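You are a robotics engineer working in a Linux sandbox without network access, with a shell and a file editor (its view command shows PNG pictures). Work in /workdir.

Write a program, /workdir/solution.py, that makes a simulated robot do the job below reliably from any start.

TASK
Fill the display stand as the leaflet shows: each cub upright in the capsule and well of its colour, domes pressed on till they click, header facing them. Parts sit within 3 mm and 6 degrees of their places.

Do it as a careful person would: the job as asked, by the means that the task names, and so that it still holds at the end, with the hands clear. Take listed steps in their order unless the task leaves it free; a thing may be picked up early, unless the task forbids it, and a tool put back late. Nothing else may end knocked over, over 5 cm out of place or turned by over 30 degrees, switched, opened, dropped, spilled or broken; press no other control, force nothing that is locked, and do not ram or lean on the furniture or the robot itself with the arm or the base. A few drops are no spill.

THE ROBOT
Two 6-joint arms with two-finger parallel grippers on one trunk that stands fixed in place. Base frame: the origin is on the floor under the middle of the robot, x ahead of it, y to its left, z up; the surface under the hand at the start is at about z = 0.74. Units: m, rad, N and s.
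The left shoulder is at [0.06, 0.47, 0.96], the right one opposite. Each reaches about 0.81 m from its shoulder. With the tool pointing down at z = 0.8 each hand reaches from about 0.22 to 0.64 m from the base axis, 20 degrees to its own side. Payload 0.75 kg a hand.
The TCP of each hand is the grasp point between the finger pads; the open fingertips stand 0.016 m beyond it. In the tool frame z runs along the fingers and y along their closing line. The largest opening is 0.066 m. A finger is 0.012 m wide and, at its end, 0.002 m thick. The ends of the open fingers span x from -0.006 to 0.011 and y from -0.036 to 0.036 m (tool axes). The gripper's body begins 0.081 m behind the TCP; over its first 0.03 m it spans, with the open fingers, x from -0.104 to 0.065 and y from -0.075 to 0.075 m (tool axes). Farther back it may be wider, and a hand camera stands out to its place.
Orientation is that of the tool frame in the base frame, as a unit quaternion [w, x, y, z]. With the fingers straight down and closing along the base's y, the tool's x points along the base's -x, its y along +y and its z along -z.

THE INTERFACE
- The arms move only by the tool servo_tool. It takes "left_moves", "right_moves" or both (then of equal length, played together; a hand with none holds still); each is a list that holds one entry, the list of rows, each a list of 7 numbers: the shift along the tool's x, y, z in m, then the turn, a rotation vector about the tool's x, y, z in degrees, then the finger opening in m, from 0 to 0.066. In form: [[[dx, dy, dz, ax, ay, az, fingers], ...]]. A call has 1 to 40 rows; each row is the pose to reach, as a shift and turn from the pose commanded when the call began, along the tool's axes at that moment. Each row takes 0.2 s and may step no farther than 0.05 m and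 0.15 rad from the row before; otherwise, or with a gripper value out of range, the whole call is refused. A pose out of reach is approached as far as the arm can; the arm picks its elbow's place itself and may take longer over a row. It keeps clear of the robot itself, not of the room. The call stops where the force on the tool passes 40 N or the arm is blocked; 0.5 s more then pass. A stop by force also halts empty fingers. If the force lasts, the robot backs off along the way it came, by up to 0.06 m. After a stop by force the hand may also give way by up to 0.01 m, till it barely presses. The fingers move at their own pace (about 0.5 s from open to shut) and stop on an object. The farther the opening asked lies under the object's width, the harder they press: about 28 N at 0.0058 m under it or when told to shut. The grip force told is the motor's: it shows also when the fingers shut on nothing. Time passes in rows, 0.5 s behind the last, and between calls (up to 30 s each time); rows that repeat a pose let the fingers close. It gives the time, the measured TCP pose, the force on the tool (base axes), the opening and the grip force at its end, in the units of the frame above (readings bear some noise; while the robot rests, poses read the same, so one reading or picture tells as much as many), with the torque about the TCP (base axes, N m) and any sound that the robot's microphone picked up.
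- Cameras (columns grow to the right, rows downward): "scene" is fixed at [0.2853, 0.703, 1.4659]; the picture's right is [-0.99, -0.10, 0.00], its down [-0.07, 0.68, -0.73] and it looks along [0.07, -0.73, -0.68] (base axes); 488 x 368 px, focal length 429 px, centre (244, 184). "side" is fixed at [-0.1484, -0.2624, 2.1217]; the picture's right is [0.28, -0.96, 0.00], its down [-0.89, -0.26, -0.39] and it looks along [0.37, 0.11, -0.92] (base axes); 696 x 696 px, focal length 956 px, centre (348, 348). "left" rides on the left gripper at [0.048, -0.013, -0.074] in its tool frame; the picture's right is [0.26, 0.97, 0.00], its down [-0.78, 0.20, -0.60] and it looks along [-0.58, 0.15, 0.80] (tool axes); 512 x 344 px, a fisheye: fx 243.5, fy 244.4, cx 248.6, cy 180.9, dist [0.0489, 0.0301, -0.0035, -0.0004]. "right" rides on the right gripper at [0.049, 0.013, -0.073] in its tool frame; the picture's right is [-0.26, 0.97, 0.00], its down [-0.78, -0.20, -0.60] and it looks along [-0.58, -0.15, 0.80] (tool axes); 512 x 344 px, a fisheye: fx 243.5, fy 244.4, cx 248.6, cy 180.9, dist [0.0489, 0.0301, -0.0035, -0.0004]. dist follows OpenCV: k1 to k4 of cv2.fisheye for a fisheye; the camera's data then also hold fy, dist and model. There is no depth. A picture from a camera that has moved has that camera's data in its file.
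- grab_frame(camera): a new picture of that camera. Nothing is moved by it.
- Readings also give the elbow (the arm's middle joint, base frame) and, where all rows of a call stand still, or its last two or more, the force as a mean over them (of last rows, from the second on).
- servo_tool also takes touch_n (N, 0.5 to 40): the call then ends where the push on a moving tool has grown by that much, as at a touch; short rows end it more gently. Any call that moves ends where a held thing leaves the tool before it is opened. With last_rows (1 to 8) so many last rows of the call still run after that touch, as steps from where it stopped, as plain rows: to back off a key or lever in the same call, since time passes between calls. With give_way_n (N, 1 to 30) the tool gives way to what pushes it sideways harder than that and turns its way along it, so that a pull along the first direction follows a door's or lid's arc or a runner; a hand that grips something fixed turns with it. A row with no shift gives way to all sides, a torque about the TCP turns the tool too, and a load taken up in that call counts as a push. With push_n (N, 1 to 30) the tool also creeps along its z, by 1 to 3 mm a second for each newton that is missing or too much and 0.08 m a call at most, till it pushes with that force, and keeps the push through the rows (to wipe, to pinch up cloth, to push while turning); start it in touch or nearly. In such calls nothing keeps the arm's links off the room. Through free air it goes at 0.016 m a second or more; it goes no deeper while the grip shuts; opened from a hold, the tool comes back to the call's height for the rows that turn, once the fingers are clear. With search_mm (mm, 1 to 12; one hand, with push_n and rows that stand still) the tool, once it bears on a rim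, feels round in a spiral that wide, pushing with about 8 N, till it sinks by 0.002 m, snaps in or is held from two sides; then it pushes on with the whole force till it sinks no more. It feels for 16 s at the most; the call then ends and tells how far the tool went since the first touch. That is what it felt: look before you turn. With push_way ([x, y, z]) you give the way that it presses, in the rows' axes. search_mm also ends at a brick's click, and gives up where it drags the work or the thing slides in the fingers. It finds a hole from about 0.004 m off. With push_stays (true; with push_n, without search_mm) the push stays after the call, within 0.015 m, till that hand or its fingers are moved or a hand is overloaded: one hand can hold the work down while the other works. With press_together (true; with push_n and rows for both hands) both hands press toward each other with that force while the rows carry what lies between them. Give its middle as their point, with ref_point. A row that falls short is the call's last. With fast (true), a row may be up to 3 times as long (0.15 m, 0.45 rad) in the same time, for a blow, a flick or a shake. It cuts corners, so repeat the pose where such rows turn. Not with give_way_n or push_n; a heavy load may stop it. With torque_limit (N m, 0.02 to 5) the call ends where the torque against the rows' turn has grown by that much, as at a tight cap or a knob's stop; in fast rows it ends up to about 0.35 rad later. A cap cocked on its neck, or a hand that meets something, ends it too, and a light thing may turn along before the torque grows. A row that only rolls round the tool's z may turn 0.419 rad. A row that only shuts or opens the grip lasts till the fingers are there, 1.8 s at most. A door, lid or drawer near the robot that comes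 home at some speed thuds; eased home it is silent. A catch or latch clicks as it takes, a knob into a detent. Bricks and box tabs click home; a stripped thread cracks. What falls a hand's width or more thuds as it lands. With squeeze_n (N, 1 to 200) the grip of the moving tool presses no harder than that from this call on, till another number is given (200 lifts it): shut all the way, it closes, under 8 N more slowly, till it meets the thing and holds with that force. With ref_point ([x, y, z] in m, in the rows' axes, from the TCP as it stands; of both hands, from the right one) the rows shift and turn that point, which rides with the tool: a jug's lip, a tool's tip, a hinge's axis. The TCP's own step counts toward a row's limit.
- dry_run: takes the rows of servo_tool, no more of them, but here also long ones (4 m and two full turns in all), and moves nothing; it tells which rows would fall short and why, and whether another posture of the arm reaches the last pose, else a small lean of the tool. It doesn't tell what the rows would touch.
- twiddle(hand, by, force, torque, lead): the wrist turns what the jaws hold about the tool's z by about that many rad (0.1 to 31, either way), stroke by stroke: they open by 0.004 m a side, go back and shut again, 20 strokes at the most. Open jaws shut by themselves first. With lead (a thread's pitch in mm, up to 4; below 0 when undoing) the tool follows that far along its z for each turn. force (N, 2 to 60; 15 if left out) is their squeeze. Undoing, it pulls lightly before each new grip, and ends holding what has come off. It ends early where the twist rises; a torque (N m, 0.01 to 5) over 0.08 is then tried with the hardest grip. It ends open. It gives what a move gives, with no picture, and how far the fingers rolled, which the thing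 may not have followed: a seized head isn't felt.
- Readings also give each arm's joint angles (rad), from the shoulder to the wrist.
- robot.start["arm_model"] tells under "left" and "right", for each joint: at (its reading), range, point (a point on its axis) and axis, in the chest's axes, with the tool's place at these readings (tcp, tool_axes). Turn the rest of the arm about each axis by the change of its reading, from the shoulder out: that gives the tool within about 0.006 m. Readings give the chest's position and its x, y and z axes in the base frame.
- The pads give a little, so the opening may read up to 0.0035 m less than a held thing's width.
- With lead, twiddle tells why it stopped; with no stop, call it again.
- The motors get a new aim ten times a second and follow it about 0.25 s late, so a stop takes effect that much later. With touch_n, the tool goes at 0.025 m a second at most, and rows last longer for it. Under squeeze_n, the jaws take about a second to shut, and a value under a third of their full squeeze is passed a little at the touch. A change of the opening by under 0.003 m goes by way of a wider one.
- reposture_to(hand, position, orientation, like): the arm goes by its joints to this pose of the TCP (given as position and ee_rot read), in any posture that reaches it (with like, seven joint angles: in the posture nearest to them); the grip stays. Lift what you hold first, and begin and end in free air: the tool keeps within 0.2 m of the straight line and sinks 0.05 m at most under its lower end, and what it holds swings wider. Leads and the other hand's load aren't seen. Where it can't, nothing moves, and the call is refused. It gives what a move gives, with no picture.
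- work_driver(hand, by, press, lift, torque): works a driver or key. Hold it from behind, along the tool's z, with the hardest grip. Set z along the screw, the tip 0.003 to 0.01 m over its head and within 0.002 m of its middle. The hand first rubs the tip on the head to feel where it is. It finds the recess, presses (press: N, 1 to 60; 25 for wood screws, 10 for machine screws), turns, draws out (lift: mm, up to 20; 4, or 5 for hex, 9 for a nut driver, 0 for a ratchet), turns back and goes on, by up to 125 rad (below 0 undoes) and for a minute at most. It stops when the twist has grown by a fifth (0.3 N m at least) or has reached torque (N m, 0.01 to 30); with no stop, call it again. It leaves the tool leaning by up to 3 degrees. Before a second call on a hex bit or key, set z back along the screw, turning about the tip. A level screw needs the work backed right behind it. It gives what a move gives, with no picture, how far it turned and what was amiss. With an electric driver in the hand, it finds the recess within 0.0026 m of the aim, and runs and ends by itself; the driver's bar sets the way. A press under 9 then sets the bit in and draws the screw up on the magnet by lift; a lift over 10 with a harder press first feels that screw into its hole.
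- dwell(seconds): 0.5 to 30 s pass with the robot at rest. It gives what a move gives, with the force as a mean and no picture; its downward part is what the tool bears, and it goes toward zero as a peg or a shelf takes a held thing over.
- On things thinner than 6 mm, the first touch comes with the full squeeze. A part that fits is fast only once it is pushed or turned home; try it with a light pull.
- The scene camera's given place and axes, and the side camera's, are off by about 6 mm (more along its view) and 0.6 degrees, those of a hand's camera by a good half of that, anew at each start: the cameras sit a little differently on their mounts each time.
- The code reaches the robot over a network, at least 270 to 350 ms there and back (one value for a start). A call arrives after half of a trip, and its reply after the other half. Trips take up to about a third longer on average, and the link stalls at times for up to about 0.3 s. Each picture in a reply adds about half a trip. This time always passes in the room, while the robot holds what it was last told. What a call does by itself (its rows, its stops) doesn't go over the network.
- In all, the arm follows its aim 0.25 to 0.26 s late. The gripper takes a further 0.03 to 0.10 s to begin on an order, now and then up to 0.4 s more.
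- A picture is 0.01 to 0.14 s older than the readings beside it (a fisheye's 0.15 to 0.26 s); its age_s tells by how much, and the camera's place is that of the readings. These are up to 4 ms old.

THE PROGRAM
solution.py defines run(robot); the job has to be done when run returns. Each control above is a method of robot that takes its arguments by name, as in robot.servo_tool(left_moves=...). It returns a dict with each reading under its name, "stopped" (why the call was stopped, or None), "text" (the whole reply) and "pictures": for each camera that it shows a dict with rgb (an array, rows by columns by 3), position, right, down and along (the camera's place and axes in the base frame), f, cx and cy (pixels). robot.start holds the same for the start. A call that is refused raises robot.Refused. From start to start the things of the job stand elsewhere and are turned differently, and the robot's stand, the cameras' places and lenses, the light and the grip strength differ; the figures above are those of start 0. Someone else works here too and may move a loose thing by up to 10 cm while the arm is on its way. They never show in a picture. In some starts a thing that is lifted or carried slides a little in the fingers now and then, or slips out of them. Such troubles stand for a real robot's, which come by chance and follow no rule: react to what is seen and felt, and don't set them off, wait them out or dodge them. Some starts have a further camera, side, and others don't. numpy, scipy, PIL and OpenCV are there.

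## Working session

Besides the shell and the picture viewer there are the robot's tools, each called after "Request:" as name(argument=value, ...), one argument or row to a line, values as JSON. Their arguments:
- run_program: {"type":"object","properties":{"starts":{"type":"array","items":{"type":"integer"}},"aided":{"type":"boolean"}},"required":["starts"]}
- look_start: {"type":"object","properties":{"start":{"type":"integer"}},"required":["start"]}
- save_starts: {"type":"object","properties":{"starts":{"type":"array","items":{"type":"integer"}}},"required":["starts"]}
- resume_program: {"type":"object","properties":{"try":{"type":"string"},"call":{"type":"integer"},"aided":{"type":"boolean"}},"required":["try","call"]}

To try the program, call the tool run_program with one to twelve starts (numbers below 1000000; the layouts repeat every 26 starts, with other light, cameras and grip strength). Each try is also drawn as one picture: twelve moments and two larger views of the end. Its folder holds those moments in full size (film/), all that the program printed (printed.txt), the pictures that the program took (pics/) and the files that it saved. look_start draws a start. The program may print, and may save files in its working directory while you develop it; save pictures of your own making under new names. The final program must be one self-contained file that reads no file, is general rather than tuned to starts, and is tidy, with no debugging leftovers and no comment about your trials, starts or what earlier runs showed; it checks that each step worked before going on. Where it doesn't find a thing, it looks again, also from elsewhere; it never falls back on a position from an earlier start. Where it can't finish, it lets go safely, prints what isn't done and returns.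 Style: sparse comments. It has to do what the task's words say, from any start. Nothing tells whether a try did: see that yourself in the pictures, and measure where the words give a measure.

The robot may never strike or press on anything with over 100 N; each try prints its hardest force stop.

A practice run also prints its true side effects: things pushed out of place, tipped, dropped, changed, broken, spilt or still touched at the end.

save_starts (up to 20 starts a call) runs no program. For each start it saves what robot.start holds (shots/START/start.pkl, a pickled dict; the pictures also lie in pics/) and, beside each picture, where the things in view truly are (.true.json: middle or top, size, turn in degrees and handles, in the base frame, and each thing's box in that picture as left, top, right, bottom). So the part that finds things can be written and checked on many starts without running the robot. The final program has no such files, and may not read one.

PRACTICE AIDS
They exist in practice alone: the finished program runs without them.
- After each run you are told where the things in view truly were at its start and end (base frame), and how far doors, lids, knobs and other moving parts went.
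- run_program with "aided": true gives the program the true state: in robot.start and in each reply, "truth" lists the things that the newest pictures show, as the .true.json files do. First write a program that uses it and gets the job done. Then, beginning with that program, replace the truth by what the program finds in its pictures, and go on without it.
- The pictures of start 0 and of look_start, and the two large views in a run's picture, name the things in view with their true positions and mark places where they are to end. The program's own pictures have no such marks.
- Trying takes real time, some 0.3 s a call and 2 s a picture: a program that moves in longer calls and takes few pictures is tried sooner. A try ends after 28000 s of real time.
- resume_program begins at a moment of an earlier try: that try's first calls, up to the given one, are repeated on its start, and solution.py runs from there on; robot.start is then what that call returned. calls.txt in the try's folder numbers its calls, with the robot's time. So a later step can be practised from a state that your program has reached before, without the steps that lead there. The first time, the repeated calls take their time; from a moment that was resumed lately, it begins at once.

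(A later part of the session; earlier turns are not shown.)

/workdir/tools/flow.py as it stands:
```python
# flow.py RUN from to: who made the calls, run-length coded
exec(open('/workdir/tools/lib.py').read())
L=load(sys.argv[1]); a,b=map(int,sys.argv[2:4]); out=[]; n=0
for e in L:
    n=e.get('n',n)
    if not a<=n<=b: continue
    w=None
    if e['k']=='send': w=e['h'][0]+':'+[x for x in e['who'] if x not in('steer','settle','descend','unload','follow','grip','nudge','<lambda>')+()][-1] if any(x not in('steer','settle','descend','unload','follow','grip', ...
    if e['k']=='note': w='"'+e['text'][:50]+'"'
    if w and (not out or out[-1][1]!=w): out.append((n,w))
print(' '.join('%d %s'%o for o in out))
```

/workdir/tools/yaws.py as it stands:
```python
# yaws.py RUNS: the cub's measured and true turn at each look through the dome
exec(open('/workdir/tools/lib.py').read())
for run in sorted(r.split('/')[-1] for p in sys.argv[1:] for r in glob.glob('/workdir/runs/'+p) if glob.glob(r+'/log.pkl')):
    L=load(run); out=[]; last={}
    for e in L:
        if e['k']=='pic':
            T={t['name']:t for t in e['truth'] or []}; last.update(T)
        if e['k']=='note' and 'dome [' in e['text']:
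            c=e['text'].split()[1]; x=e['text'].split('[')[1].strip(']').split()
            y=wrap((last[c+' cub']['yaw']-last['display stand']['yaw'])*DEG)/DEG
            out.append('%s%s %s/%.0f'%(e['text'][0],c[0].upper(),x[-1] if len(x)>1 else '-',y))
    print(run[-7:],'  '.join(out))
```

Request:
run_program(
  starts=[17,5,22,23,18,20,21,24],
  aided=true,
)

```text
start 17: the program ran to its end; ended at 1912 s after 776 calls; force stops 5, the hardest at 40 N; side effects: none; picture: runs/036_start17/film.png
truly, at the start (base frame, m): display stand middle [0.499, -0.078, 0.759], turned 102.0 degrees; well insert middle [0.358, -0.113, 0.747], turned 107.0 degrees; header card middle [0.663, 0.146, 0.801], turned -92.0 degrees; pink capsule cup middle [0.331, -0.413, 0.751], turned -24.0 degrees; pink cub middle [0.734, 0.187, 0.758], turned -180.0 degrees; blue capsule cup middle [0.532, -0.24, 0.751], turned -172.0 degrees; blue cub middle [0.476, 0.282, 0.758], turned -2.0 degrees; yellow capsule cup middle [0.525, -0.428, 0.755], turned 87.0 degrees; yellow cub middle [0.575, 0.069, 0.758], turned -13.0 degrees; capsule dome middle [0.619, -0.249, 0.755], turned -118.0 degrees; capsule dome middle [0.393, -0.536, 0.755], turned 156.0 degrees; capsule dome middle [0.456, -0.438, 0.759], turned -5.0 degrees; cub tray middle [0.47, 0.15, 0.748], turned -90.0 degrees; capsule tray middle [0.49, -0.4, 0.748], turned -90.0 degrees; card holder middle [0.661, 0.146, 0.752], turned -92.0 degrees; leaflet middle [0.782, -0.225, 0.873], turned -94.0 degrees
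truly, at the end (base frame, m): display stand middle [0.502, -0.075, 0.759], turned 102.0 degrees; well insert middle [0.513, -0.072, 0.755], turned 102.0 degrees; header card middle [0.467, -0.082, 0.803], turned 102.0 degrees; pink capsule cup middle [0.527, -0.138, 0.765], turned 158.0 degrees; pink cub middle [0.529, -0.138, 0.776], turned 104.0 degrees; blue capsule cup middle [0.513, -0.072, 0.765], turned -175.0 degrees; blue cub middle [0.514, -0.072, 0.776], turned 103.0 degrees; yellow capsule cup middle [0.499, -0.005, 0.765], turned -69.0 degrees; yellow cub middle [0.5, -0.004, 0.776], turned 102.0 degrees; capsule dome middle [0.513, -0.072, 0.787], turned -79.0 degrees; capsule dome middle [0.499, -0.005, 0.787], turned 120.0 degrees; capsule dome middle [0.527, -0.138, 0.787], turned 167.0 degrees; road wheel middle [0.455, 0.549, 0.751], turned -90.0 degrees; collar middle [0.454, 0.608, 0.75], turned -90.0 degrees; capsule tray middle [0.49, -0.4, 0.748], turned -90.0 degrees; gear tray middle [0.49, 0.605, 0.748], turned -90.0 degrees
the left hand missed the card
the left arm was stopped on its way
the left arm was stopped on its way
the left arm was stopped on its way
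done
calls 776 cpu 123 t 1911.9 MB 476

start 5: the program ran to its end; ended at 1044 s after 469 calls; force stops 0; side effects: none; picture: runs/036_start5/film.png
truly, at the start (base frame, m): display stand middle [0.489, 0.004, 0.759], turned 50.0 degrees; well insert middle [0.333, 0.003, 0.747], turned -94.0 degrees; header card middle [0.561, 0.296, 0.801], turned -61.0 degrees; pink capsule cup middle [0.525, -0.163, 0.751], turned -1.0 degrees; pink cub middle [0.264, -0.012, 0.758], turned 92.0 degrees; blue capsule cup middle [0.621, -0.426, 0.751], turned -168.0 degrees; blue cub middle [0.439, 0.299, 0.762], turned -173.0 degrees; yellow capsule cup middle [0.365, -0.367, 0.755], turned -47.0 degrees; yellow cub middle [0.379, 0.258, 0.762], turned -105.0 degrees; capsule dome middle [0.277, -0.204, 0.755], turned -105.0 degrees; capsule dome middle [0.377, -0.162, 0.755], turned 142.0 degrees; capsule dome middle [0.363, -0.267, 0.759], turned -106.0 degrees; cub tray middle [0.408, 0.251, 0.748], turned -86.0 degrees; card holder middle [0.559, 0.296, 0.752], turned -61.0 degrees; capsule tray middle [0.44, -0.3, 0.748], turned -90.0 degrees; leaflet middle [0.773, -0.058, 0.873], turned -101.0 degrees
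truly, at the end (base frame, m): display stand middle [0.491, 0.007, 0.759], turned 50.0 degrees; well insert middle [0.5, 0.0, 0.755], turned 50.0 degrees; header card middle [0.464, 0.029, 0.803], turned 50.0 degrees; pink capsule cup middle [0.457, -0.052, 0.765], turned -73.0 degrees; pink cub middle [0.458, -0.052, 0.776], turned 51.0 degrees; blue capsule cup middle [0.5, 0.0, 0.765], turned -96.0 degrees; blue cub middle [0.5, -0.001, 0.776], turned 51.0 degrees; yellow capsule cup middle [0.543, 0.052, 0.765], turned -95.0 degrees; yellow cub middle [0.543, 0.052, 0.776], turned 48.0 degrees; capsule dome middle [0.5, 0.0, 0.787], turned 128.0 degrees; capsule dome middle [0.457, -0.052, 0.787], turned -120.0 degrees; capsule dome middle [0.543, 0.052, 0.787], turned 156.0 degrees; road wheel middle [0.405, 0.649, 0.751], turned -90.0 degrees; collar middle [0.404, 0.708, 0.75], turned -90.0 degrees; drive gear middle [0.472, 0.645, 0.757], turned 30.0 degrees; gear tray middle [0.44, 0.705, 0.748], turned -90.0 degrees
done
calls 469 cpu 57 t 1043.7 MB 367

start 22: the program ran to its end; ended at 1860 s after 753 calls; force stops 0; side effects: none; picture: runs/036_start22/film.png
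truly, at the start (base frame, m): display stand middle [0.558, -0.004, 0.759], turned 45.0 degrees; well insert middle [0.37, -0.015, 0.747], turned -93.0 degrees; header card middle [0.615, 0.273, 0.801], turned -100.0 degrees; pink capsule cup middle [0.329, -0.178, 0.751], turned 106.0 degrees; pink cub middle [0.352, 0.204, 0.758], turned -173.0 degrees; blue capsule cup middle [0.615, -0.161, 0.751], turned 72.0 degrees; blue cub middle [0.514, 0.177, 0.762], turned 3.0 degrees; yellow capsule cup middle [0.439, -0.329, 0.755], turned 94.0 degrees; yellow cub middle [0.764, 0.267, 0.758], turned -110.0 degrees; capsule dome middle [0.458, -0.175, 0.755], turned 109.0 degrees; capsule dome middle [0.529, -0.288, 0.759], turned 145.0 degrees; capsule dome middle [0.608, -0.337, 0.759], turned -15.0 degrees; capsule tray middle [0.511, -0.336, 0.748], turned -94.0 degrees; cub tray middle [0.494, 0.24, 0.748], turned -85.0 degrees
truly, at the end (base frame, m): display stand middle [0.559, -0.007, 0.759], turned 43.0 degrees; well insert middle [0.566, -0.015, 0.755], turned 43.0 degrees; header card middle [0.406, -0.106, 0.745], turned 103.0 degrees; pink capsule cup middle [0.517, -0.062, 0.765], turned -5.0 degrees; pink cub middle [0.517, -0.062, 0.776], turned 45.0 degrees; blue capsule cup middle [0.568, -0.014, 0.767], turned 130.0 degrees; blue cub middle [0.564, -0.02, 0.777], turned 41.0 degrees; yellow capsule cup middle [0.299, -0.051, 0.76], turned -149.0 degrees; yellow cub middle [0.313, -0.052, 0.761], turned -74.0 degrees; capsule dome middle [0.567, -0.015, 0.788], turned -174.0 degrees; capsule dome middle [0.517, -0.062, 0.787], turned 97.0 degrees; capsule dome middle [0.318, -0.051, 0.77], turned 20.0 degrees; road wheel middle [0.455, 0.649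, 0.751], turned -90.0 degrees; drive gear middle [0.522, 0.645, 0.757], turned 30.0 degrees; capsule tray middle [0.511, -0.336, 0.748], turned -94.0 degrees; gear tray middle [0.49, 0.705, 0.748], turned -90.0 degrees
the blue cub does not sit right
the yellow dome does not sit right
the yellow dome could not be made out
the yellow dome could not be made out
the yellow dome is not in the left hand
the stand was not found
the yellow dome is not in the left hand
the yellow dome was not found
the yellow dome could not be put in place
not done: yellow dome, card
calls 753 cpu 114 t 1859.3 MB 575

start 23: the program ran to its end; ended at 743 s after 351 calls; force stops 0; side effects: none; picture: runs/036_start23/film.png
truly, at the start (base frame, m): display stand middle [0.491, 0.167, 0.759], turned 92.0 degrees; well insert middle [0.371, 0.159, 0.747], turned 87.0 degrees; header card middle [0.56, 0.485, 0.801], turned -102.0 degrees; pink capsule cup middle [0.543, -0.141, 0.755], turned 151.0 degrees; pink cub middle [0.289, 0.48, 0.758], turned -148.0 degrees; blue capsule cup middle [0.399, -0.191, 0.755], turned -171.0 degrees; blue cub middle [0.621, 0.201, 0.758], turned 116.0 degrees; yellow capsule cup middle [0.284, -0.159, 0.751], turned -12.0 degrees; yellow cub middle [0.396, 0.611, 0.758], turned -15.0 degrees; capsule dome middle [0.272, -0.018, 0.755], turned -58.0 degrees; capsule dome middle [0.427, -0.067, 0.759], turned -69.0 degrees; capsule dome middle [0.593, 0.065, 0.755], turned 1.0 degrees; cub tray middle [0.42, 0.45, 0.748], turned -90.0 degrees; card holder middle [0.558, 0.485, 0.752], turned -102.0 degrees; capsule tray middle [0.471, -0.131, 0.748], turned -93.0 degrees; leaflet middle [0.768, 0.219, 0.873], turned -92.0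 degrees
truly, at the end (base frame, m): display stand middle [0.492, 0.166, 0.759], turned 92.0 degrees; well insert middle [0.504, 0.167, 0.755], turned 92.0 degrees; header card middle [0.56, 0.485, 0.801], turned -102.0 degrees; pink capsule cup middle [0.506, 0.099, 0.765], turned 112.0 degrees; pink cub middle [0.507, 0.098, 0.776], turned 90.0 degrees; blue capsule cup middle [0.504, 0.167, 0.765], turned 38.0 degrees; blue cub middle [0.505, 0.167, 0.776], turned 91.0 degrees; yellow capsule cup middle [0.502, 0.235, 0.765], turned 7.0 degrees; yellow cub middle [0.503, 0.235, 0.776], turned 91.0 degrees; capsule dome middle [0.504, 0.167, 0.787], turned 4.0 degrees; capsule dome middle [0.506, 0.099, 0.787], turned -80.0 degrees; capsule dome middle [0.593, 0.065, 0.755], turned 1.0 degrees; cub tray middle [0.42, 0.45, 0.748], turned -90.0 degrees; card holder middle [0.558, 0.485, 0.752], turned -102.0 degrees; body tray middle [0.51, -0.65, 0.748], turned -90.0 degrees
no hand can get at the yellow dome
no hand can get at the yellow dome
no hand can get at the yellow dome
no hand can get at the yellow dome
no hand can get at the yellow dome
no hand can get at the yellow dome
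no hand can get at the yellow dome
no hand can get at the yellow dome
the yellow dome could not be put in place
not done: yellow dome, card
calls 351 cpu 38 t 743.0 MB 341

start 18: the program ran to its end; ended at 916 s after 422 calls; force stops 0; side effects: none; picture: runs/036_start18/film.png
truly, at the start (base frame, m): display stand middle [0.403, -0.051, 0.759], turned -86.0 degrees; well insert middle [0.247, -0.054, 0.747], turned -91.0 degrees; header card middle [0.532, 0.204, 0.801], turned -79.0 degrees; pink capsule cup middle [0.375, -0.408, 0.755], turned -67.0 degrees; pink cub middle [0.475, 0.336, 0.758], turned 41.0 degrees; blue capsule cup middle [0.3, -0.21, 0.751], turned -110.0 degrees; blue cub middle [0.225, 0.114, 0.758], turned -88.0 degrees; yellow capsule cup middle [0.452, -0.309, 0.755], turned -144.0 degrees; yellow cub middle [0.338, 0.218, 0.762], turned 93.0 degrees; capsule dome middle [0.423, -0.487, 0.755], turned -171.0 degrees; capsule dome middle [0.217, -0.263, 0.755], turned -85.0 degrees; capsule dome middle [0.518, -0.182, 0.755], turned -50.0 degrees; cub tray middle [0.371, 0.221, 0.748], turned -94.0 degrees; capsule tray middle [0.39, -0.35, 0.748], turned -90.0 degrees; card holder middle [0.53, 0.204, 0.752], turned -79.0 degrees; leaflet middle [0.685, -0.127, 0.873], turned -91.0 degrees
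truly, at the end (base frame, m): display stand middle [0.403, -0.051, 0.759], turned -86.0 degrees; well insert middle [0.392, -0.052, 0.755], turned -86.0 degrees; header card middle [0.439, -0.048, 0.803], turned -86.0 degrees; pink capsule cup middle [0.386, 0.016, 0.765], turned 112.0 degrees; pink cub middle [0.386, 0.017, 0.776], turned -85.0 degrees; blue capsule cup middle [0.392, -0.052, 0.765], turned 64.0 degrees; blue cub middle [0.391, -0.052, 0.776], turned -84.0 degrees; yellow capsule cup middle [0.397, -0.119, 0.765], turned -137.0 degrees; yellow cub middle [0.396, -0.12, 0.776], turned -85.0 degrees; capsule dome middle [0.397, -0.119, 0.787], turned -155.0 degrees; capsule dome middle [0.386, 0.016, 0.787], turned -174.0 degrees; capsule dome middle [0.392, -0.052, 0.787], turned 40.0 degrees; road wheel middle [0.355, 0.599, 0.751], turned -90.0 degrees; drive gear middle [0.422, 0.595, 0.757], turned 30.0 degrees; gear tray middle [0.39, 0.655, 0.748], turned -90.0 degrees; capsule tray middle [0.39, -0.35, 0.748], turned -90.0 degrees
done
calls 422 cpu 59 t 916.2 MB 350

start 20: the program ran to its end; ended at 1002 s after 442 calls; force stops 0; side effects: none; picture: runs/036_start20/film.png
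truly, at the start (base frame, m): display stand middle [0.47, -0.019, 0.759], turned -85.0 degrees; well insert middle [0.312, 0.037, 0.747], turned 95.0 degrees; header card middle [0.646, 0.246, 0.801], turned -112.0 degrees; pink capsule cup middle [0.44, -0.262, 0.755], turned -90.0 degrees; pink cub middle [0.582, 0.037, 0.758], turned 63.0 degrees; blue capsule cup middle [0.375, -0.436, 0.751], turned -56.0 degrees; blue cub middle [0.532, 0.157, 0.758], turned 3.0 degrees; yellow capsule cup middle [0.44, -0.174, 0.751], turned -175.0 degrees; yellow cub middle [0.304, 0.299, 0.758], turned -56.0 degrees; capsule dome middle [0.364, -0.338, 0.759], turned -90.0 degrees; capsule dome middle [0.307, -0.148, 0.755], turned 139.0 degrees; capsule dome middle [0.486, -0.36, 0.759], turned -96.0 degrees; capsule tray middle [0.44, -0.3, 0.748], turned -90.0 degrees; cub tray middle [0.42, 0.25, 0.748], turned -90.0 degrees; leaflet middle [0.76, -0.128, 0.873], turned -83.0 degrees; card holder middle [0.645, 0.246, 0.752], turned -112.0 degrees
truly, at the end (base frame, m): display stand middle [0.47, -0.018, 0.759], turned -85.0 degrees; well insert middle [0.459, -0.019, 0.755], turned -85.0 degrees; header card middle [0.505, -0.015, 0.803], turned -85.0 degrees; pink capsule cup middle [0.453, 0.049, 0.765], turned -134.0 degrees; pink cub middle [0.452, 0.048, 0.776], turned -85.0 degrees; blue capsule cup middle [0.459, -0.019, 0.765], turned 117.0 degrees; blue cub middle [0.458, -0.02, 0.776], turned -84.0 degrees; yellow capsule cup middle [0.465, -0.087, 0.765], turned 28.0 degrees; yellow cub middle [0.464, -0.086, 0.776], turned -84.0 degrees; capsule dome middle [0.453, 0.049, 0.787], turned 104.0 degrees; capsule dome middle [0.459, -0.019, 0.787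], turned -89.0 degrees; capsule dome middle [0.465, -0.087, 0.787], turned 96.0 degrees; road wheel middle [0.405, 0.649, 0.751], turned -90.0 degrees; drive gear middle [0.472, 0.645, 0.757], turned 30.0 degrees; capsule tray middle [0.44, -0.3, 0.748], turned -90.0 degrees; gear tray middle [0.44, 0.705, 0.748], turned -90.0 degrees
done
calls 442 cpu 58 t 1001.8 MB 361

start 21: the program ran to its end; ended at 1206 s after 567 calls; force stops 0; side effects: none; picture: runs/036_start21/film.png
truly, at the start (base frame, m): display stand middle [0.451, -0.099, 0.759], turned -87.0 degrees; well insert middle [0.335, -0.11, 0.747], turned -88.0 degrees; header card middle [0.578, 0.077, 0.801], turned -87.0 degrees; pink capsule cup middle [0.338, -0.27, 0.751], turned 12.0 degrees; pink cub middle [0.507, 0.161, 0.758], turned 28.0 degrees; blue capsule cup middle [0.567, -0.307, 0.751], turned -43.0 degrees; blue cub middle [0.274, 0.077, 0.758], turned -118.0 degrees; yellow capsule cup middle [0.433, -0.289, 0.751], turned -92.0 degrees; yellow cub middle [0.532, 0.241, 0.758], turned -51.0 degrees; capsule dome middle [0.283, -0.46, 0.755], turned -88.0 degrees; capsule dome middle [0.451, -0.434, 0.759], turned -176.0 degrees; capsule dome middle [0.55, -0.495, 0.759], turned 159.0 degrees; capsule tray middle [0.461, -0.431, 0.748], turned -91.0 degrees; cub tray middle [0.42, 0.15, 0.748], turned -90.0 degrees; card holder middle [0.577, 0.077, 0.752], turned -87.0 degrees
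truly, at the end (base frame, m): display stand middle [0.452, -0.096, 0.759], turned -87.0 degrees; well insert middle [0.441, -0.098, 0.755], turned -87.0 degrees; header card middle [0.578, 0.077, 0.801], turned -87.0 degrees; pink capsule cup middle [0.437, -0.03, 0.765], turned 168.0 degrees; pink cub middle [0.437, -0.029, 0.776], turned -86.0 degrees; blue capsule cup middle [0.441, -0.098, 0.765], turned -40.0 degrees; blue cub middle [0.441, -0.098, 0.776], turned -87.0 degrees; yellow capsule cup middle [0.33, -0.033, 0.751], turned -82.0 degrees; yellow cub middle [0.331, -0.032, 0.762], turned 56.0 degrees; capsule dome middle [0.441, -0.098, 0.787], turned 171.0 degrees; capsule dome middle [0.437, -0.03, 0.787], turned 8.0 degrees; capsule dome middle [0.33, -0.033, 0.773], turned 124.0 degrees; road wheel middle [0.405, 0.549, 0.751], turned -90.0 degrees; gear tray middle [0.44, 0.605, 0.748], turned -90.0 degrees; capsule tray middle [0.461, -0.432, 0.748], turned -91.0 degrees; drive gear middle [0.472, 0.545, 0.757], turned 30.0 degrees
the yellow dome does not sit right
the yellow dome does not sit right
the yellow dome does not sit right
the yellow dome does not sit right
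the stand was not found
the stand was not found
the stand was not found
the yellow dome went out of sight
the yellow dome could not be put in place
not done: yellow dome, card
calls 567 cpu 71 t 1205.9 MB 417

start 24: the program ran to its end; ended at 1159 s after 539 calls; force stops 0; side effects: none; picture: runs/036_start24/film.png
truly, at the start (base frame, m): display stand middle [0.438, -0.004, 0.759], turned -88.0 degrees; well insert middle [0.302, 0.024, 0.747], turned -80.0 degrees; header card middle [0.638, 0.28, 0.801], turned -81.0 degrees; pink capsule cup middle [0.457, -0.198, 0.751], turned -26.0 degrees; pink cub middle [0.548, -0.026, 0.758], turned 146.0 degrees; blue capsule cup middle [0.329, -0.163, 0.751], turned 103.0 degrees; blue cub middle [0.297, 0.341, 0.758], turned -76.0 degrees; yellow capsule cup middle [0.297, -0.284, 0.751], turned 97.0 degrees; yellow cub middle [0.545, 0.115, 0.758], turned 142.0 degrees; capsule dome middle [0.376, -0.354, 0.759], turned -98.0 degrees; capsule dome middle [0.587, -0.109, 0.755], turned 154.0 degrees; capsule dome middle [0.49, -0.38, 0.759], turned -101.0 degrees; cub tray middle [0.394, 0.298, 0.748], turned -65.0 degrees; capsule tray middle [0.456, -0.326, 0.748], turned -98.0 degrees; card holder middle [0.637, 0.28, 0.752], turned -81.0 degrees
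truly, at the end (base frame, m): display stand middle [0.435, -0.003, 0.759], turned -86.0 degrees; well insert middle [0.424, -0.003, 0.755], turned -86.0 degrees; header card middle [0.471, 0.0, 0.803], turned -86.0 degrees; pink capsule cup middle [0.42, 0.065, 0.765], turned -40.0 degrees; pink cub middle [0.42, 0.064, 0.776], turned -87.0 degrees; blue capsule cup middle [0.424, -0.003, 0.765], turned -113.0 degrees; blue cub middle [0.423, -0.003, 0.776], turned -86.0 degrees; yellow capsule cup middle [0.429, -0.071, 0.765], turned 37.0 degrees; yellow cub middle [0.428, -0.071, 0.776], turned -86.0 degrees; capsule dome middle [0.429, -0.071, 0.787], turned 156.0 degrees; capsule dome middle [0.424, -0.003, 0.787], turned -151.0 degrees; capsule dome middle [0.42, 0.065, 0.787], turned 51.0 degrees; road wheel middle [0.405, 0.649, 0.751], turned -90.0 degrees; cub tray middle [0.394, 0.298, 0.748], turned -65.0 degrees; collar middle [0.404, 0.708, 0.75], turned -90.0 degrees; drive gear middle [0.472, 0.645, 0.757], turned 30.0 degrees
the pink cub does not sit right
the pink cub would not go into its seat
the pink cub does not sit right
done
calls 539 cpu 65 t 1158.6 MB 382
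```

```bash
cd /workdir && export OMP_NUM_THREADS=1; python tools/yaws.py '036*'; for s in 21 22; do python tools/flow.py 036_start$s 330 1000 | tr ' ' '\n' | tr '\n' ' ' | grep -o '[0-9]* "[^"]*"' | head -24; done
```

```text
start17 cP 0.7/2  pP 1.5/2  cB 8.6/9  cB -0.9/0  pB -0.6/1  cY -0.9/0  pY -0.7/0
start18 cP -3.8/-3  cP -0.3/1  pP -0.7/1  cB 2.2/3  cB 0.4/1  pB 1.1/2  cY -2.6/-1  cY 0.2/1  pY 0.7/1
start20 cP -0.1/0  pP 0.8/0  cB 1.7/2  cB 0.4/0  pB 1.2/1  cY 1.5/2  cY 0./1  pY 1.1/1
start21 cP -2./-1  cP -0./1  pP 0.3/1  cB 2.7/3  cB -1.1/0  pB -0.5/-1  cY 154.2/-2  cY -45.9/-22  cY -26.5/-3  pY 14.6/18  pY -/5  pY -/5  pY -/4
start22 cP -8.5/-7  cP 0.7/2  pP 1.5/2  cB 0.5/0  pB 0.3/-1  cY 165.3/-3  cY -25.6/-18  cY 169./2  pY -18.4/-17
start23 cP 3./3  cP 0.7/0  pP -1.2/-2  cB -2.8/-4  cB -0.3/-1  pB -0.3/-1
start24 cP -0.3/0  pP -0.5/0  cB 1.1/1  pB 0.2/0  cY 1./1  pY -0./0
_start5 cP 3./3  cP 0.3/1  pP -0.7/1  cB -2.5/-2  cB 0.1/1  pB -0./0  cY 7.2/4  cY 3.2/-3  cY -3.9/-5  pY 0.5/-2
351 "capsule yellow dome [  2.6   0.    2.8 154.2]"
354 "capsule yellow dome [  2.9   0.7   1.2 -45.9]"
357 "capsule yellow dome [  2.    1.    1.6 -26.5]"
363 "placed yellow dome [ 0.6  0.6  3.5 14.6]"
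363 "the yellow dome does not sit right"
395 "capsule yellow dome None"
399 "placed yellow dome [0.]"
399 "the yellow dome does not sit right"
432 "capsule yellow dome None"
436 "placed yellow dome [0.]"
436 "the yellow dome does not sit right"
467 "capsule yellow dome None"
471 "placed yellow dome [0.]"
471 "the yellow dome does not sit right"
491 "the stand was not found"
521 "the stand was not found"
552 "the stand was not found"
566 "the yellow dome went out of sight"
566 "the yellow dome could not be put in place"
567 "not done: yellow dome, card"
353 "placed yellow cub [ 1.   0.5  1.5 -2.2]"
378 "capsule pink dome [ 0.8  0.   0.8 -8.5]"
381 "capsule pink dome [0.9 0.3 1.5 0.7]"
385 "placed pink dome [0.9 0.6 1.5 1.5]"
411 "capsule blue dome [0.2 2.  1.1 0.5]"
415 "placed blue dome [0.4 2.7 0.6 0.3]"
476 "capsule yellow dome [  3.2   0.    4.9 165.3]"
479 "capsule yellow dome [  1.1   0.    1.3 -25.6]"
482 "capsule yellow dome [  3.5   0.    6.5 169. ]"
489 "placed yellow dome [  1.6   1.4   3.4 -18.4]"
489 "the yellow dome does not sit right"
511 "the yellow dome could not be made out"
526 "the yellow dome could not be made out"
574 "the yellow dome is not in the left hand"
603 "the stand was not found"
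612 "the yellow dome is not in the left hand"
741 "the yellow dome was not found"
741 "the yellow dome could not be put in place"
753 "not done: yellow dome, card"
```

```bash
cd /workdir && export OMP_NUM_THREADS=1; cat tools/refit.py tools/ims.py; cat src/d_fit.py src/c_view.py; python tools/ims.py 036_start21 351,354,357,363 1 2
```

```text
exec(open('/workdir/tools/lib.py').read())
def setup(run,n):
    L=load(run); arms,V=views(run); P=[e for e in L if e['k']=='pic']
    e,v=[(e,v) for e,v in zip(P,V) if e['n']==n][0]; v.arm.offset=e['off']; S=Scene()
    for t,s in zip(S.things,e['state']): t.T,t.mounted=s[2],bool(s[3])
    return S,v,e
# ims.py RUN from to [scale] [cols]: pictures with fitted models drawn
exec(open('/workdir/tools/lib.py').read())
run=[r.split('/')[-1] for r in glob.glob('/workdir/runs/'+sys.argv[1]+'*')][0]; L=load(run)
want=set()
for a in sys.argv[2].split(','):
    a=a.split('-'); want|=set(range(int(a[0]),int(a[-1])+1))
sc=float(sys.argv[3]) if len(sys.argv)>3 else 1; cols=int(sys.argv[4]) if len(sys.argv)>4 else 3; plain=len(sys.argv)>5
arms,V=views(run); P=[e for e in L if e['k']=='pic']; ims=[]; lab=[]
for e,v in zip(P,V):
    if e['n'] not in want: continue
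    v.arm.offset=e['off']; im=show(v,sc)
    for g in L:
        if g['k']=='fit' and g['n']==e['n'] and not plain:
            t=Thing(*e['state'][g['i']][:2],g['T'])
            for ed in t.edges(apply(inv(t.T),v.pose[:3,3])): dots(im,v.project(apply(t.T,ed.points)),sc,r=1 if sc>1.2 else 0)
    ims.append(im); lab.append('%d %s'%(e['n'],e['tag']))
grid(ims,cols,'/workdir/v/a.png',1,lab)


# ---------------------------------------------------------------- fitting shapes to edges

class Edge:
    """Model points where an image falls outwards, has a thin ridge, or steps either way."""

    def __init__(self, image, points, along, outward, kind="fall"):
        self.image, self.points, self.kind = image, np.asarray(points, float), kind
        self.along, self.outward = (np.broadcast_to(v, self.points.shape) for v in (along, outward))

    def only(self, keep):
        return Edge(self.image, self.points[keep], self.along[keep], self.outward[keep], self.kind)

    def moved(self, T):
        return Edge(self.image, apply(T, self.points), self.along @ T[:3, :3].T, self.outward @ T[:3, :3].T, self.kind)

    def seen(self, lens, C):
        uv, ahead, out = (lens.project(apply(C, self.points + 1e-4 * d)) for d in (0, self.along, self.outward))
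        normal = unit((ahead - uv)[:, ::-1] * (1, -1))
        return uv, normal * np.where(((out - uv) * normal).sum(1) < 0, -1, 1)[:, None]


def joined(edges):
    groups = {}
    for edge in edges:
        groups.setdefault((edge.image, edge.kind), []).append((edge.points, edge.along, edge.outward))
    return [Edge(image, *map(np.concatenate, zip(*parts)), kind) for (image, kind), parts in groups.items()]


def straight(image, a, b, outward, count, margin=0.08, kind="fall"):
    a, b = np.asarray(a, float), np.asarray(b, float)
    return Edge(image, a + np.linspace(margin, 1 - margin, count)[:, None] * (b - a), unit(b - a), outward, kind)


def around(count):
    a = np.linspace(0, 2 * np.pi, count, endpoint=False)
    return np.c_[np.cos(a), np.sin(a), 0 * a]


def circle(image, centre, radius, count, kind="fall"):
    out = around(count)
    return Edge(image, centre + radius * out, np.cross(UP, out), out, kind)


def lathe(profile, count=72):
    return np.concatenate([r * around(count) + z * UP for r, z in profile])


def outline(image, cloud, eye, count, kind="fall"):
    """The silhouette of a convex cloud of points."""
    view = unit(cloud.mean(0) - eye)
    side = unit(np.cross(view, np.eye(3)[np.abs(view).argmin()]))
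    out = around(count) @ np.array([side, np.cross(view, side), view])
    rays = cloud - eye
    points = cloud[((rays @ out.T) / (rays @ view)[:, None]).argmax(0)]
    along = np.cross(view, out)
    return Edge(image, points, along, unit(np.cross(along, points - eye)), kind)


def box_outline(image, boxes, eye, spacing, least, kind="fall"):
    """The silhouette of boxes, each given by two corners."""
    edges = []
    for box, along, (i, j) in itertools.product(boxes, range(3), np.ndindex(2, 2)):
        u, v = (along + 1) % 3, (along + 2) % 3
        out = np.zeros(3)
        out[[u, v]] = 2 * i - 1, 2 * j - 1
        ends = box.copy()
        ends[:, u], ends[:, v] = box[i, u], box[j, v]
        if ((eye - ends[0]) * out > 0).sum() == 1:
            count = max(int(norm((ends[1] - ends[0]) / spacing)) + 1, least)
            edges.append(straight(image, *ends, out, count, 0.5 / count, kind))
    edge = joined(edges)[0]
    reach = (boxes[:, :, None] - eye) / (edge.points + 0.0003 * edge.outward - eye + 1e-12)
    return edge.only(~(reach.min(1).max(-1) < reach.max(1).min(-1)).any(0))


def lumps_outline(names, centres, radii, eye):
    """The silhouettes of each colour in a cluster of ellipsoids."""
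    edges, origins = [], (eye - centres) / radii
    for name, centre, radius, e in zip(names, centres, radii, origins):
        side = unit(np.cross(e, np.eye(3)[np.abs(e).argmin()]))
        ring = around(int(8 + 2600 * radius.max())) @ np.array([side, np.cross(unit(e), side), e])
        ring = e / (e @ e) + np.sqrt(max(1 - 1 / (e @ e), 0)) * ring
        points, out = centre + radius * ring, unit(ring / radius)
        rays = (points + 0.0003 * out - eye)[:, None] / radii
        nearest = -(rays * origins).sum(-1) / (rays * rays).sum(-1)
        covered = (norm(origins + nearest[..., None] * rays, axis=-1) < 1) & ((nearest < 1) | (names == name))
        if name:
            edges.append(Edge(name, points, np.cross(out, points - eye), out).only(~covered.any(1)))
    return joined(edges)


def response(view, edge, uv, normal, width):
    image = view.image(edge.image, 0.6 * width)
    inner, outer = (sample(image, uv + s * width * normal) for s in (-1.5, 1.5))
    if edge.kind == "ridge":
        return 2 * sample(image, uv) - inner - outer
    return inner - outer if edge.kind == "fall" else np.abs(inner - outer)


def trace(view, edges, C, reach, masked=True):
    """Finds the edges within reach pixels. Returns model points, found places, normals and how many were in view."""
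    steps = np.arange(-reach - 2, reach + 2.01, 0.5)
    found, in_view = [], 0
    for edge in edges:
        uv, normal = edge.seen(view.lens, C)
        line = uv[:, None] + normal[:, None] * steps[:, None]
        profile = sample(view.image(edge.image), line, cv2.INTER_CUBIC)
        order = 2 if edge.kind == "ridge" else 1
        gain = -5 * ndimage.gaussian_filter1d(profile, 1.0 + order, axis=1, order=order, mode="nearest")
        gain = np.abs(gain) if edge.kind == "step" else gain
        k = (gain * np.exp(-0.5 * (steps / reach) ** 2))[:, 4:-4].argmax(1) + 4
        a, b, c = (gain[np.arange(len(k)), k + d] for d in (-1, 0, 1))
        shift = steps[k] + 0.25 * np.clip((c - a) / np.maximum(2 * b - a - c, 1e-6), -2, 2)
        place = uv + normal * shift[:, None]
        clear = view.clear(uv) & view.clear(place) if masked else view.lens.inside(uv)
        good = clear & (b > 0.025) & (b > 0.93 * np.maximum(a, c))
        found.append((edge.points[good], place[good], normal[good]))
        in_view += clear.sum()
    return (*map(np.concatenate, zip(*found)), in_view)


def misses(lens, C, traced):
    points, place, normal = traced[:3]
    return ((lens.project(apply(C, points)) - place) * normal).sum(1)


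def softened(miss, scale):
    """Residuals whose squares sum to a Cauchy loss, so that stray edges count little."""
    return np.sign(miss) * scale * np.sqrt(np.log1p((miss / scale) ** 2))


def solve(residuals, count, rounds=12):
    return least_squares(residuals, np.zeros(count), x_scale=0.01, method="lm",
                         max_nfev=rounds * (count + 1), xtol=1e-4, ftol=1e-4).x


def finger_edges(gap):
    corners = 0.001 * np.array([(-1.46, 0, 16.45), (8.27, 0, 16.35), (-21.42, 5.44, -40),
                                (8.27, 2.31, 16.35), (15.73, 17.52, -20)])
    edges = []
    for side in (-1, 1):
        a, b, c, d, e = finger_points(corners, gap, side)
        edges += [straight("dark", a, a + 0.76 * (c - a), (-1, 0, 0), 16), straight("dark", a, b, UP, 7, 0.25),
                  straight("dark", d, d + 0.9 * (e - d), (0, side, 0), 14, 0.11)]
    return joined(edges)


def find_mount(arm, views):
    """Sets where the hand camera truly sits, from the fingertips in its pictures."""
    lens, C = views[0].lens, inv(arm.given_mount)
    shifts = 0.001 * np.array(list(itertools.product(range(-8, 9), range(-8, 9), range(-16, 17))))
    score = 0
    for edge in finger_edges(views[0].gap):
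        uv = lens.project(apply(C, edge.points) - shifts[:, None])
        score += np.clip(response(views[0], edge, uv, edge.seen(lens, C)[1], 1.5), -0.3, 0.3).sum(1)
    x = np.r_[shifts[score.argmax()], 0, 0, 0]
    for reach in (4, 3, 2):
        traced = [trace(view, finger_edges(view.gap), inv(twist(x)) @ C, reach, False) for view in views]
        x = x + solve(lambda d: np.concatenate([softened(misses(lens, inv(twist(x + d)) @ C, t), reach / 5)
                                                for t in traced] + [(x + d) / 0.02]), 6)
    arm.mount = arm.given_mount @ twist(x)


def search(view, shape, poses, span, plane=LEVEL):
    """Shifts each pose along two axes to where the shape's edges answer best. Returns them, the best first."""
    step = max(0.0015, span / 12)
    ticks = np.arange(-span, span + step / 2, step)
    shifts, to_camera, found = np.stack(np.meshgrid(ticks, ticks), -1).reshape(-1, 2) @ plane, inv(view.pose), []
    for T in poses:
        C, score = to_camera @ T, np.zeros(len(shifts))
        width = float(np.clip(np.round(1.6 * step * view.lens.focal[0] / norm(C[:3, 3])) / 2, 1, 4))
        for edge in shape(inv(C)[:3, 3]):
            uv = view.lens.project(apply(C, edge.points) + (shifts @ to_camera[:3, :3].T)[:, None])
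            gain = np.clip(response(view, edge, uv, edge.seen(view.lens, C)[1], width), -0.15, 0.15)
            score += (gain * view.clear(uv)).sum(1)
        found.append((score.max(), shifted(T, shifts[score.argmax()])))
    return [T for _, T in sorted(found, key=lambda item: -item[0])]


def prior(shift, rotation, axes=np.eye(3)):
    """Weights for a pose that is expected within so many mm along, and degrees about, three axes."""
    return np.kron(np.eye(2), axes.T) / np.r_[0.001 * np.array(shift), DEG * np.array(rotation)][:, None]


def fit(views, shapes, poses, weights, reaches=(5, 3, 2)):
    """Refines the poses of shapes on the edges, each held to its first pose by its weights. Views after the first may
    be a little off their places. Returns for each shape its pose, the share of its edges that fit, and those traced."""
    hub = pose(poses[0][:3, 3])
    weights = 0.7 * block_diag(*weights, *[prior((5, 5, 5), (1, 1, 1))] * (len(views) - 1))
    cameras, x = [inv(view.pose) for view in views], np.zeros(6 * (len(poses) + len(views) - 1))

    def sightings(x):
        x = x.reshape(-1, 6)
        slips = [np.eye(4)] + [hub @ twist(d) @ inv(hub) for d in x[len(poses):]]
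        return [(view, shape, C @ slip @ displaced(T, d))
                for shape, T, d in zip(shapes, poses, x) for view, C, slip in zip(views, cameras, slips)]

    def all_misses(x):
        return [misses(view.lens, C, t) for (view, _, C), t in zip(sightings(x), traced)]

    for reach in reaches:
        traced = [trace(view, shape(inv(C)[:3, 3]), C, reach) for view, shape, C in sightings(x)]
        x = x + solve(lambda d: np.r_[softened(np.concatenate(all_misses(x + d)), reach / 4), weights @ (x + d)], len(x))
    counts = np.reshape([(np.exp(-miss ** 2).sum(), t[3]) for miss, t in zip(all_misses(x), traced)], (len(poses), -1, 2))
    return [(displaced(T, d), hits / max(seen, 20), t)
            for T, d, (hits, seen), t in zip(poses, x.reshape(-1, 6), counts.sum(1), traced[::len(views)])]


# ---------------------------------------------------------------- pictures

def camera_pose(picture):
    u, _, v = np.linalg.svd(np.c_[picture["right"], picture["down"], picture["along"]])
    return pose(picture["position"], u @ v)


def sample(image, uv, how=cv2.INTER_LINEAR):
    points = np.asarray(uv, np.float32).reshape(-1, 2)
    padded = np.zeros((-(-len(points) // 1024) * 1024 or 1024, 2), np.float32)
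    padded[:len(points)] = points
    out = cv2.remap(image, padded.reshape(-1, 1024, 2), None, how, borderMode=cv2.BORDER_REPLICATE)
    return out.reshape((-1,) + image.shape[2:])[:len(points)].reshape(uv.shape[:-1] + image.shape[2:])


class Lens:
    def __init__(self, picture):
        self.size = np.array(picture["rgb"].shape[1::-1])
        self.focal = np.array([picture["f"], picture.get("fy", picture["f"])])
        self.centre = np.array([picture["cx"], picture["cy"]])
        self.fisheye = picture.get("model") == "fisheye"
        if self.fisheye:
            self.angles = np.linspace(0, 1.6, 1601)
            self.radii = self.angles * np.polyval(np.r_[picture["dist"][::-1], 1], self.angles ** 2)

    def project(self, points):
        if not self.fisheye:
            return self.centre + self.focal * points[..., :2] / np.maximum(points[..., 2:], 1e-6)
        off = np.hypot(points[..., 0], points[..., 1]) + 1e-12
        radius = np.interp(np.arctan2(off, points[..., 2]), self.angles, self.radii)
        return self.centre + self.focal * points[..., :2] * (radius / off)[..., None]

    def rays(self, uv):
        xy = (np.asarray(uv, float) - self.centre) / self.focal
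        radius = norm(xy, axis=-1, keepdims=True) + 1e-12
        angle = np.interp(radius, self.radii, self.angles) if self.fisheye else np.arctan(radius)
        return np.concatenate([np.sin(angle) * xy / radius, np.cos(angle)], -1)

    def inside(self, uv):
        within = ((uv > 1) & (uv < self.size - 2)).all(-1)
        return within & (norm(uv - self.centre, axis=-1) < 1.12 * self.focal[0])


HUES = {"pink": 336, "blue": 214, "yellow": 47, "green": 145, "purple": 283}
COLOURS = ("pink", "blue", "yellow")
CHROMA = np.array([[1, 0], [-0.5, 0.866], [-0.5, -0.866]], np.float32)
# Two convex pieces of a finger: x, distance outside the opening, z.
FINGER = 0.001 * np.array([
    [(-1.5, 0, 16.4), (8.3, 0, 16.4), (8.3, 2.3, 16.4), (-1.5, 2.3, 16.4),
     (-27, 6, -56), (23, 6, -56), (23, 33, -56), (-27, 33, -56)],
    [(19, 5, -36), (19, 24, -36), (29, 5, -47), (29, 26, -47), (31, 6, -54), (31, 28, -54),
     (-27, 6, -70), (24, 40, -70)]])


def finger_points(points, gap, side):
    return (np.asarray(points) + (0, gap / 2, 0)) * (1, side, 1)


class View:
    """One picture, white-balanced on the grey table, with the place it was taken from."""

    def __init__(self, picture, arm=None, white=None):
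        self.lens, self.arm, self.given, self.correction = Lens(picture), arm, camera_pose(picture), np.eye(4)
        if arm:
            self.gap, self.motor = arm.gap, arm.ik(self.given @ inv(arm.given_mount))
            if np.abs(self.motor - arm.motor).max() > 0.01:
                self.motor = arm.motor
        self.white = self.table_colour(picture["rgb"]) if white is None else white
        self.rgb = picture["rgb"].astype(np.float32) / self.white.astype(np.float32)

    @property
    def pose(self):
        return self.correction @ self.arm.fk(self.motor + self.arm.offset) @ self.arm.mount if self.arm else self.given

    def project(self, points):
        return self.lens.project(apply(inv(self.pose), points))

    def on_level(self, uv, z):
        camera = self.pose
        rays = self.lens.rays(uv) @ camera[:3, :3].T
        return camera[:3, 3] + rays * ((z - camera[2, 3]) / np.minimum(rays[..., 2], -1e-3))[..., None]

    def table_colour(self, rgb):
        x, y = np.meshgrid(np.arange(0.22, 0.7, 0.01), np.arange(-0.5, 0.55, 0.01))
        uv = self.project(np.stack([x, y, 0 * x + TABLE], -1).reshape(-1, 3))
        pixels = sample(rgb.astype(np.float32), uv[self.clear(uv)]) + 1
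        pixels = pixels[pixels.sum(1) > np.percentile(pixels.sum(1), 35)]
        return np.median(pixels / pixels.mean(1, keepdims=True), 0) * np.percentile(pixels.mean(1), 35)

    def fingers(self):
        mask = np.zeros(self.lens.size[::-1], np.uint8)
        s = np.linspace(0, 1, 7)[:, None, None, None]
        for piece, side in itertools.product(FINGER, (-1, 1)):
            corners = apply(inv(self.arm.mount), finger_points(piece, self.gap, side))
            chords = self.lens.project(s * corners + (1 - s) * corners[:, None]).round().astype(np.int32)
            for i, j, k in itertools.combinations(range(len(piece)), 3):
                cv2.fillPoly(mask, [np.r_[chords[:, i, j], chords[:, j, k], chords[:, k, i]]], 255)
        return cv2.dilate(mask, np.ones((5, 5), np.uint8))

    def clear(self, uv):
        """Which picture points are neither outside nor behind the fingers."""
        inside = self.lens.inside(uv)
        return inside & (sample(self.fingers, uv) < 128) if self.arm else inside

    @functools.lru_cache(40)
    def image(self, name, blur=0):
        """How much each pixel shows of a colour, of light, of darkness or of a dome's bluish haze."""
        if blur:
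            return cv2.GaussianBlur(self.image(name), (0, 0), blur)
        light = self.rgb @ np.full(3, 1 / 3, np.float32)
        if name in HUES:
            chroma = self.rgb @ (CHROMA @ rz(HUES[name] * DEG)[:2, :2]).astype(np.float32)
            return np.maximum(chroma[..., 0] - np.abs(chroma[..., 1]), 0) / (cv2.blur(light, (25, 25)) + 0.25)
        if name == "glass":
            tint = (self.rgb - light[..., None]) / (light[..., None] + 0.1) - np.float32([-0.05, 0.02, 0.03])
            return np.minimum(light, 0.65) - 0.2 * np.log(norm(cv2.GaussianBlur(tint, (0, 0), 0.8), axis=-1) + 0.03)
        red, green, blue = np.moveaxis(self.rgb, -1, 0)
        return {"light": light, "dark": -light, "green-red": green - 1.7 * red, "no blue": -blue}[name]
```

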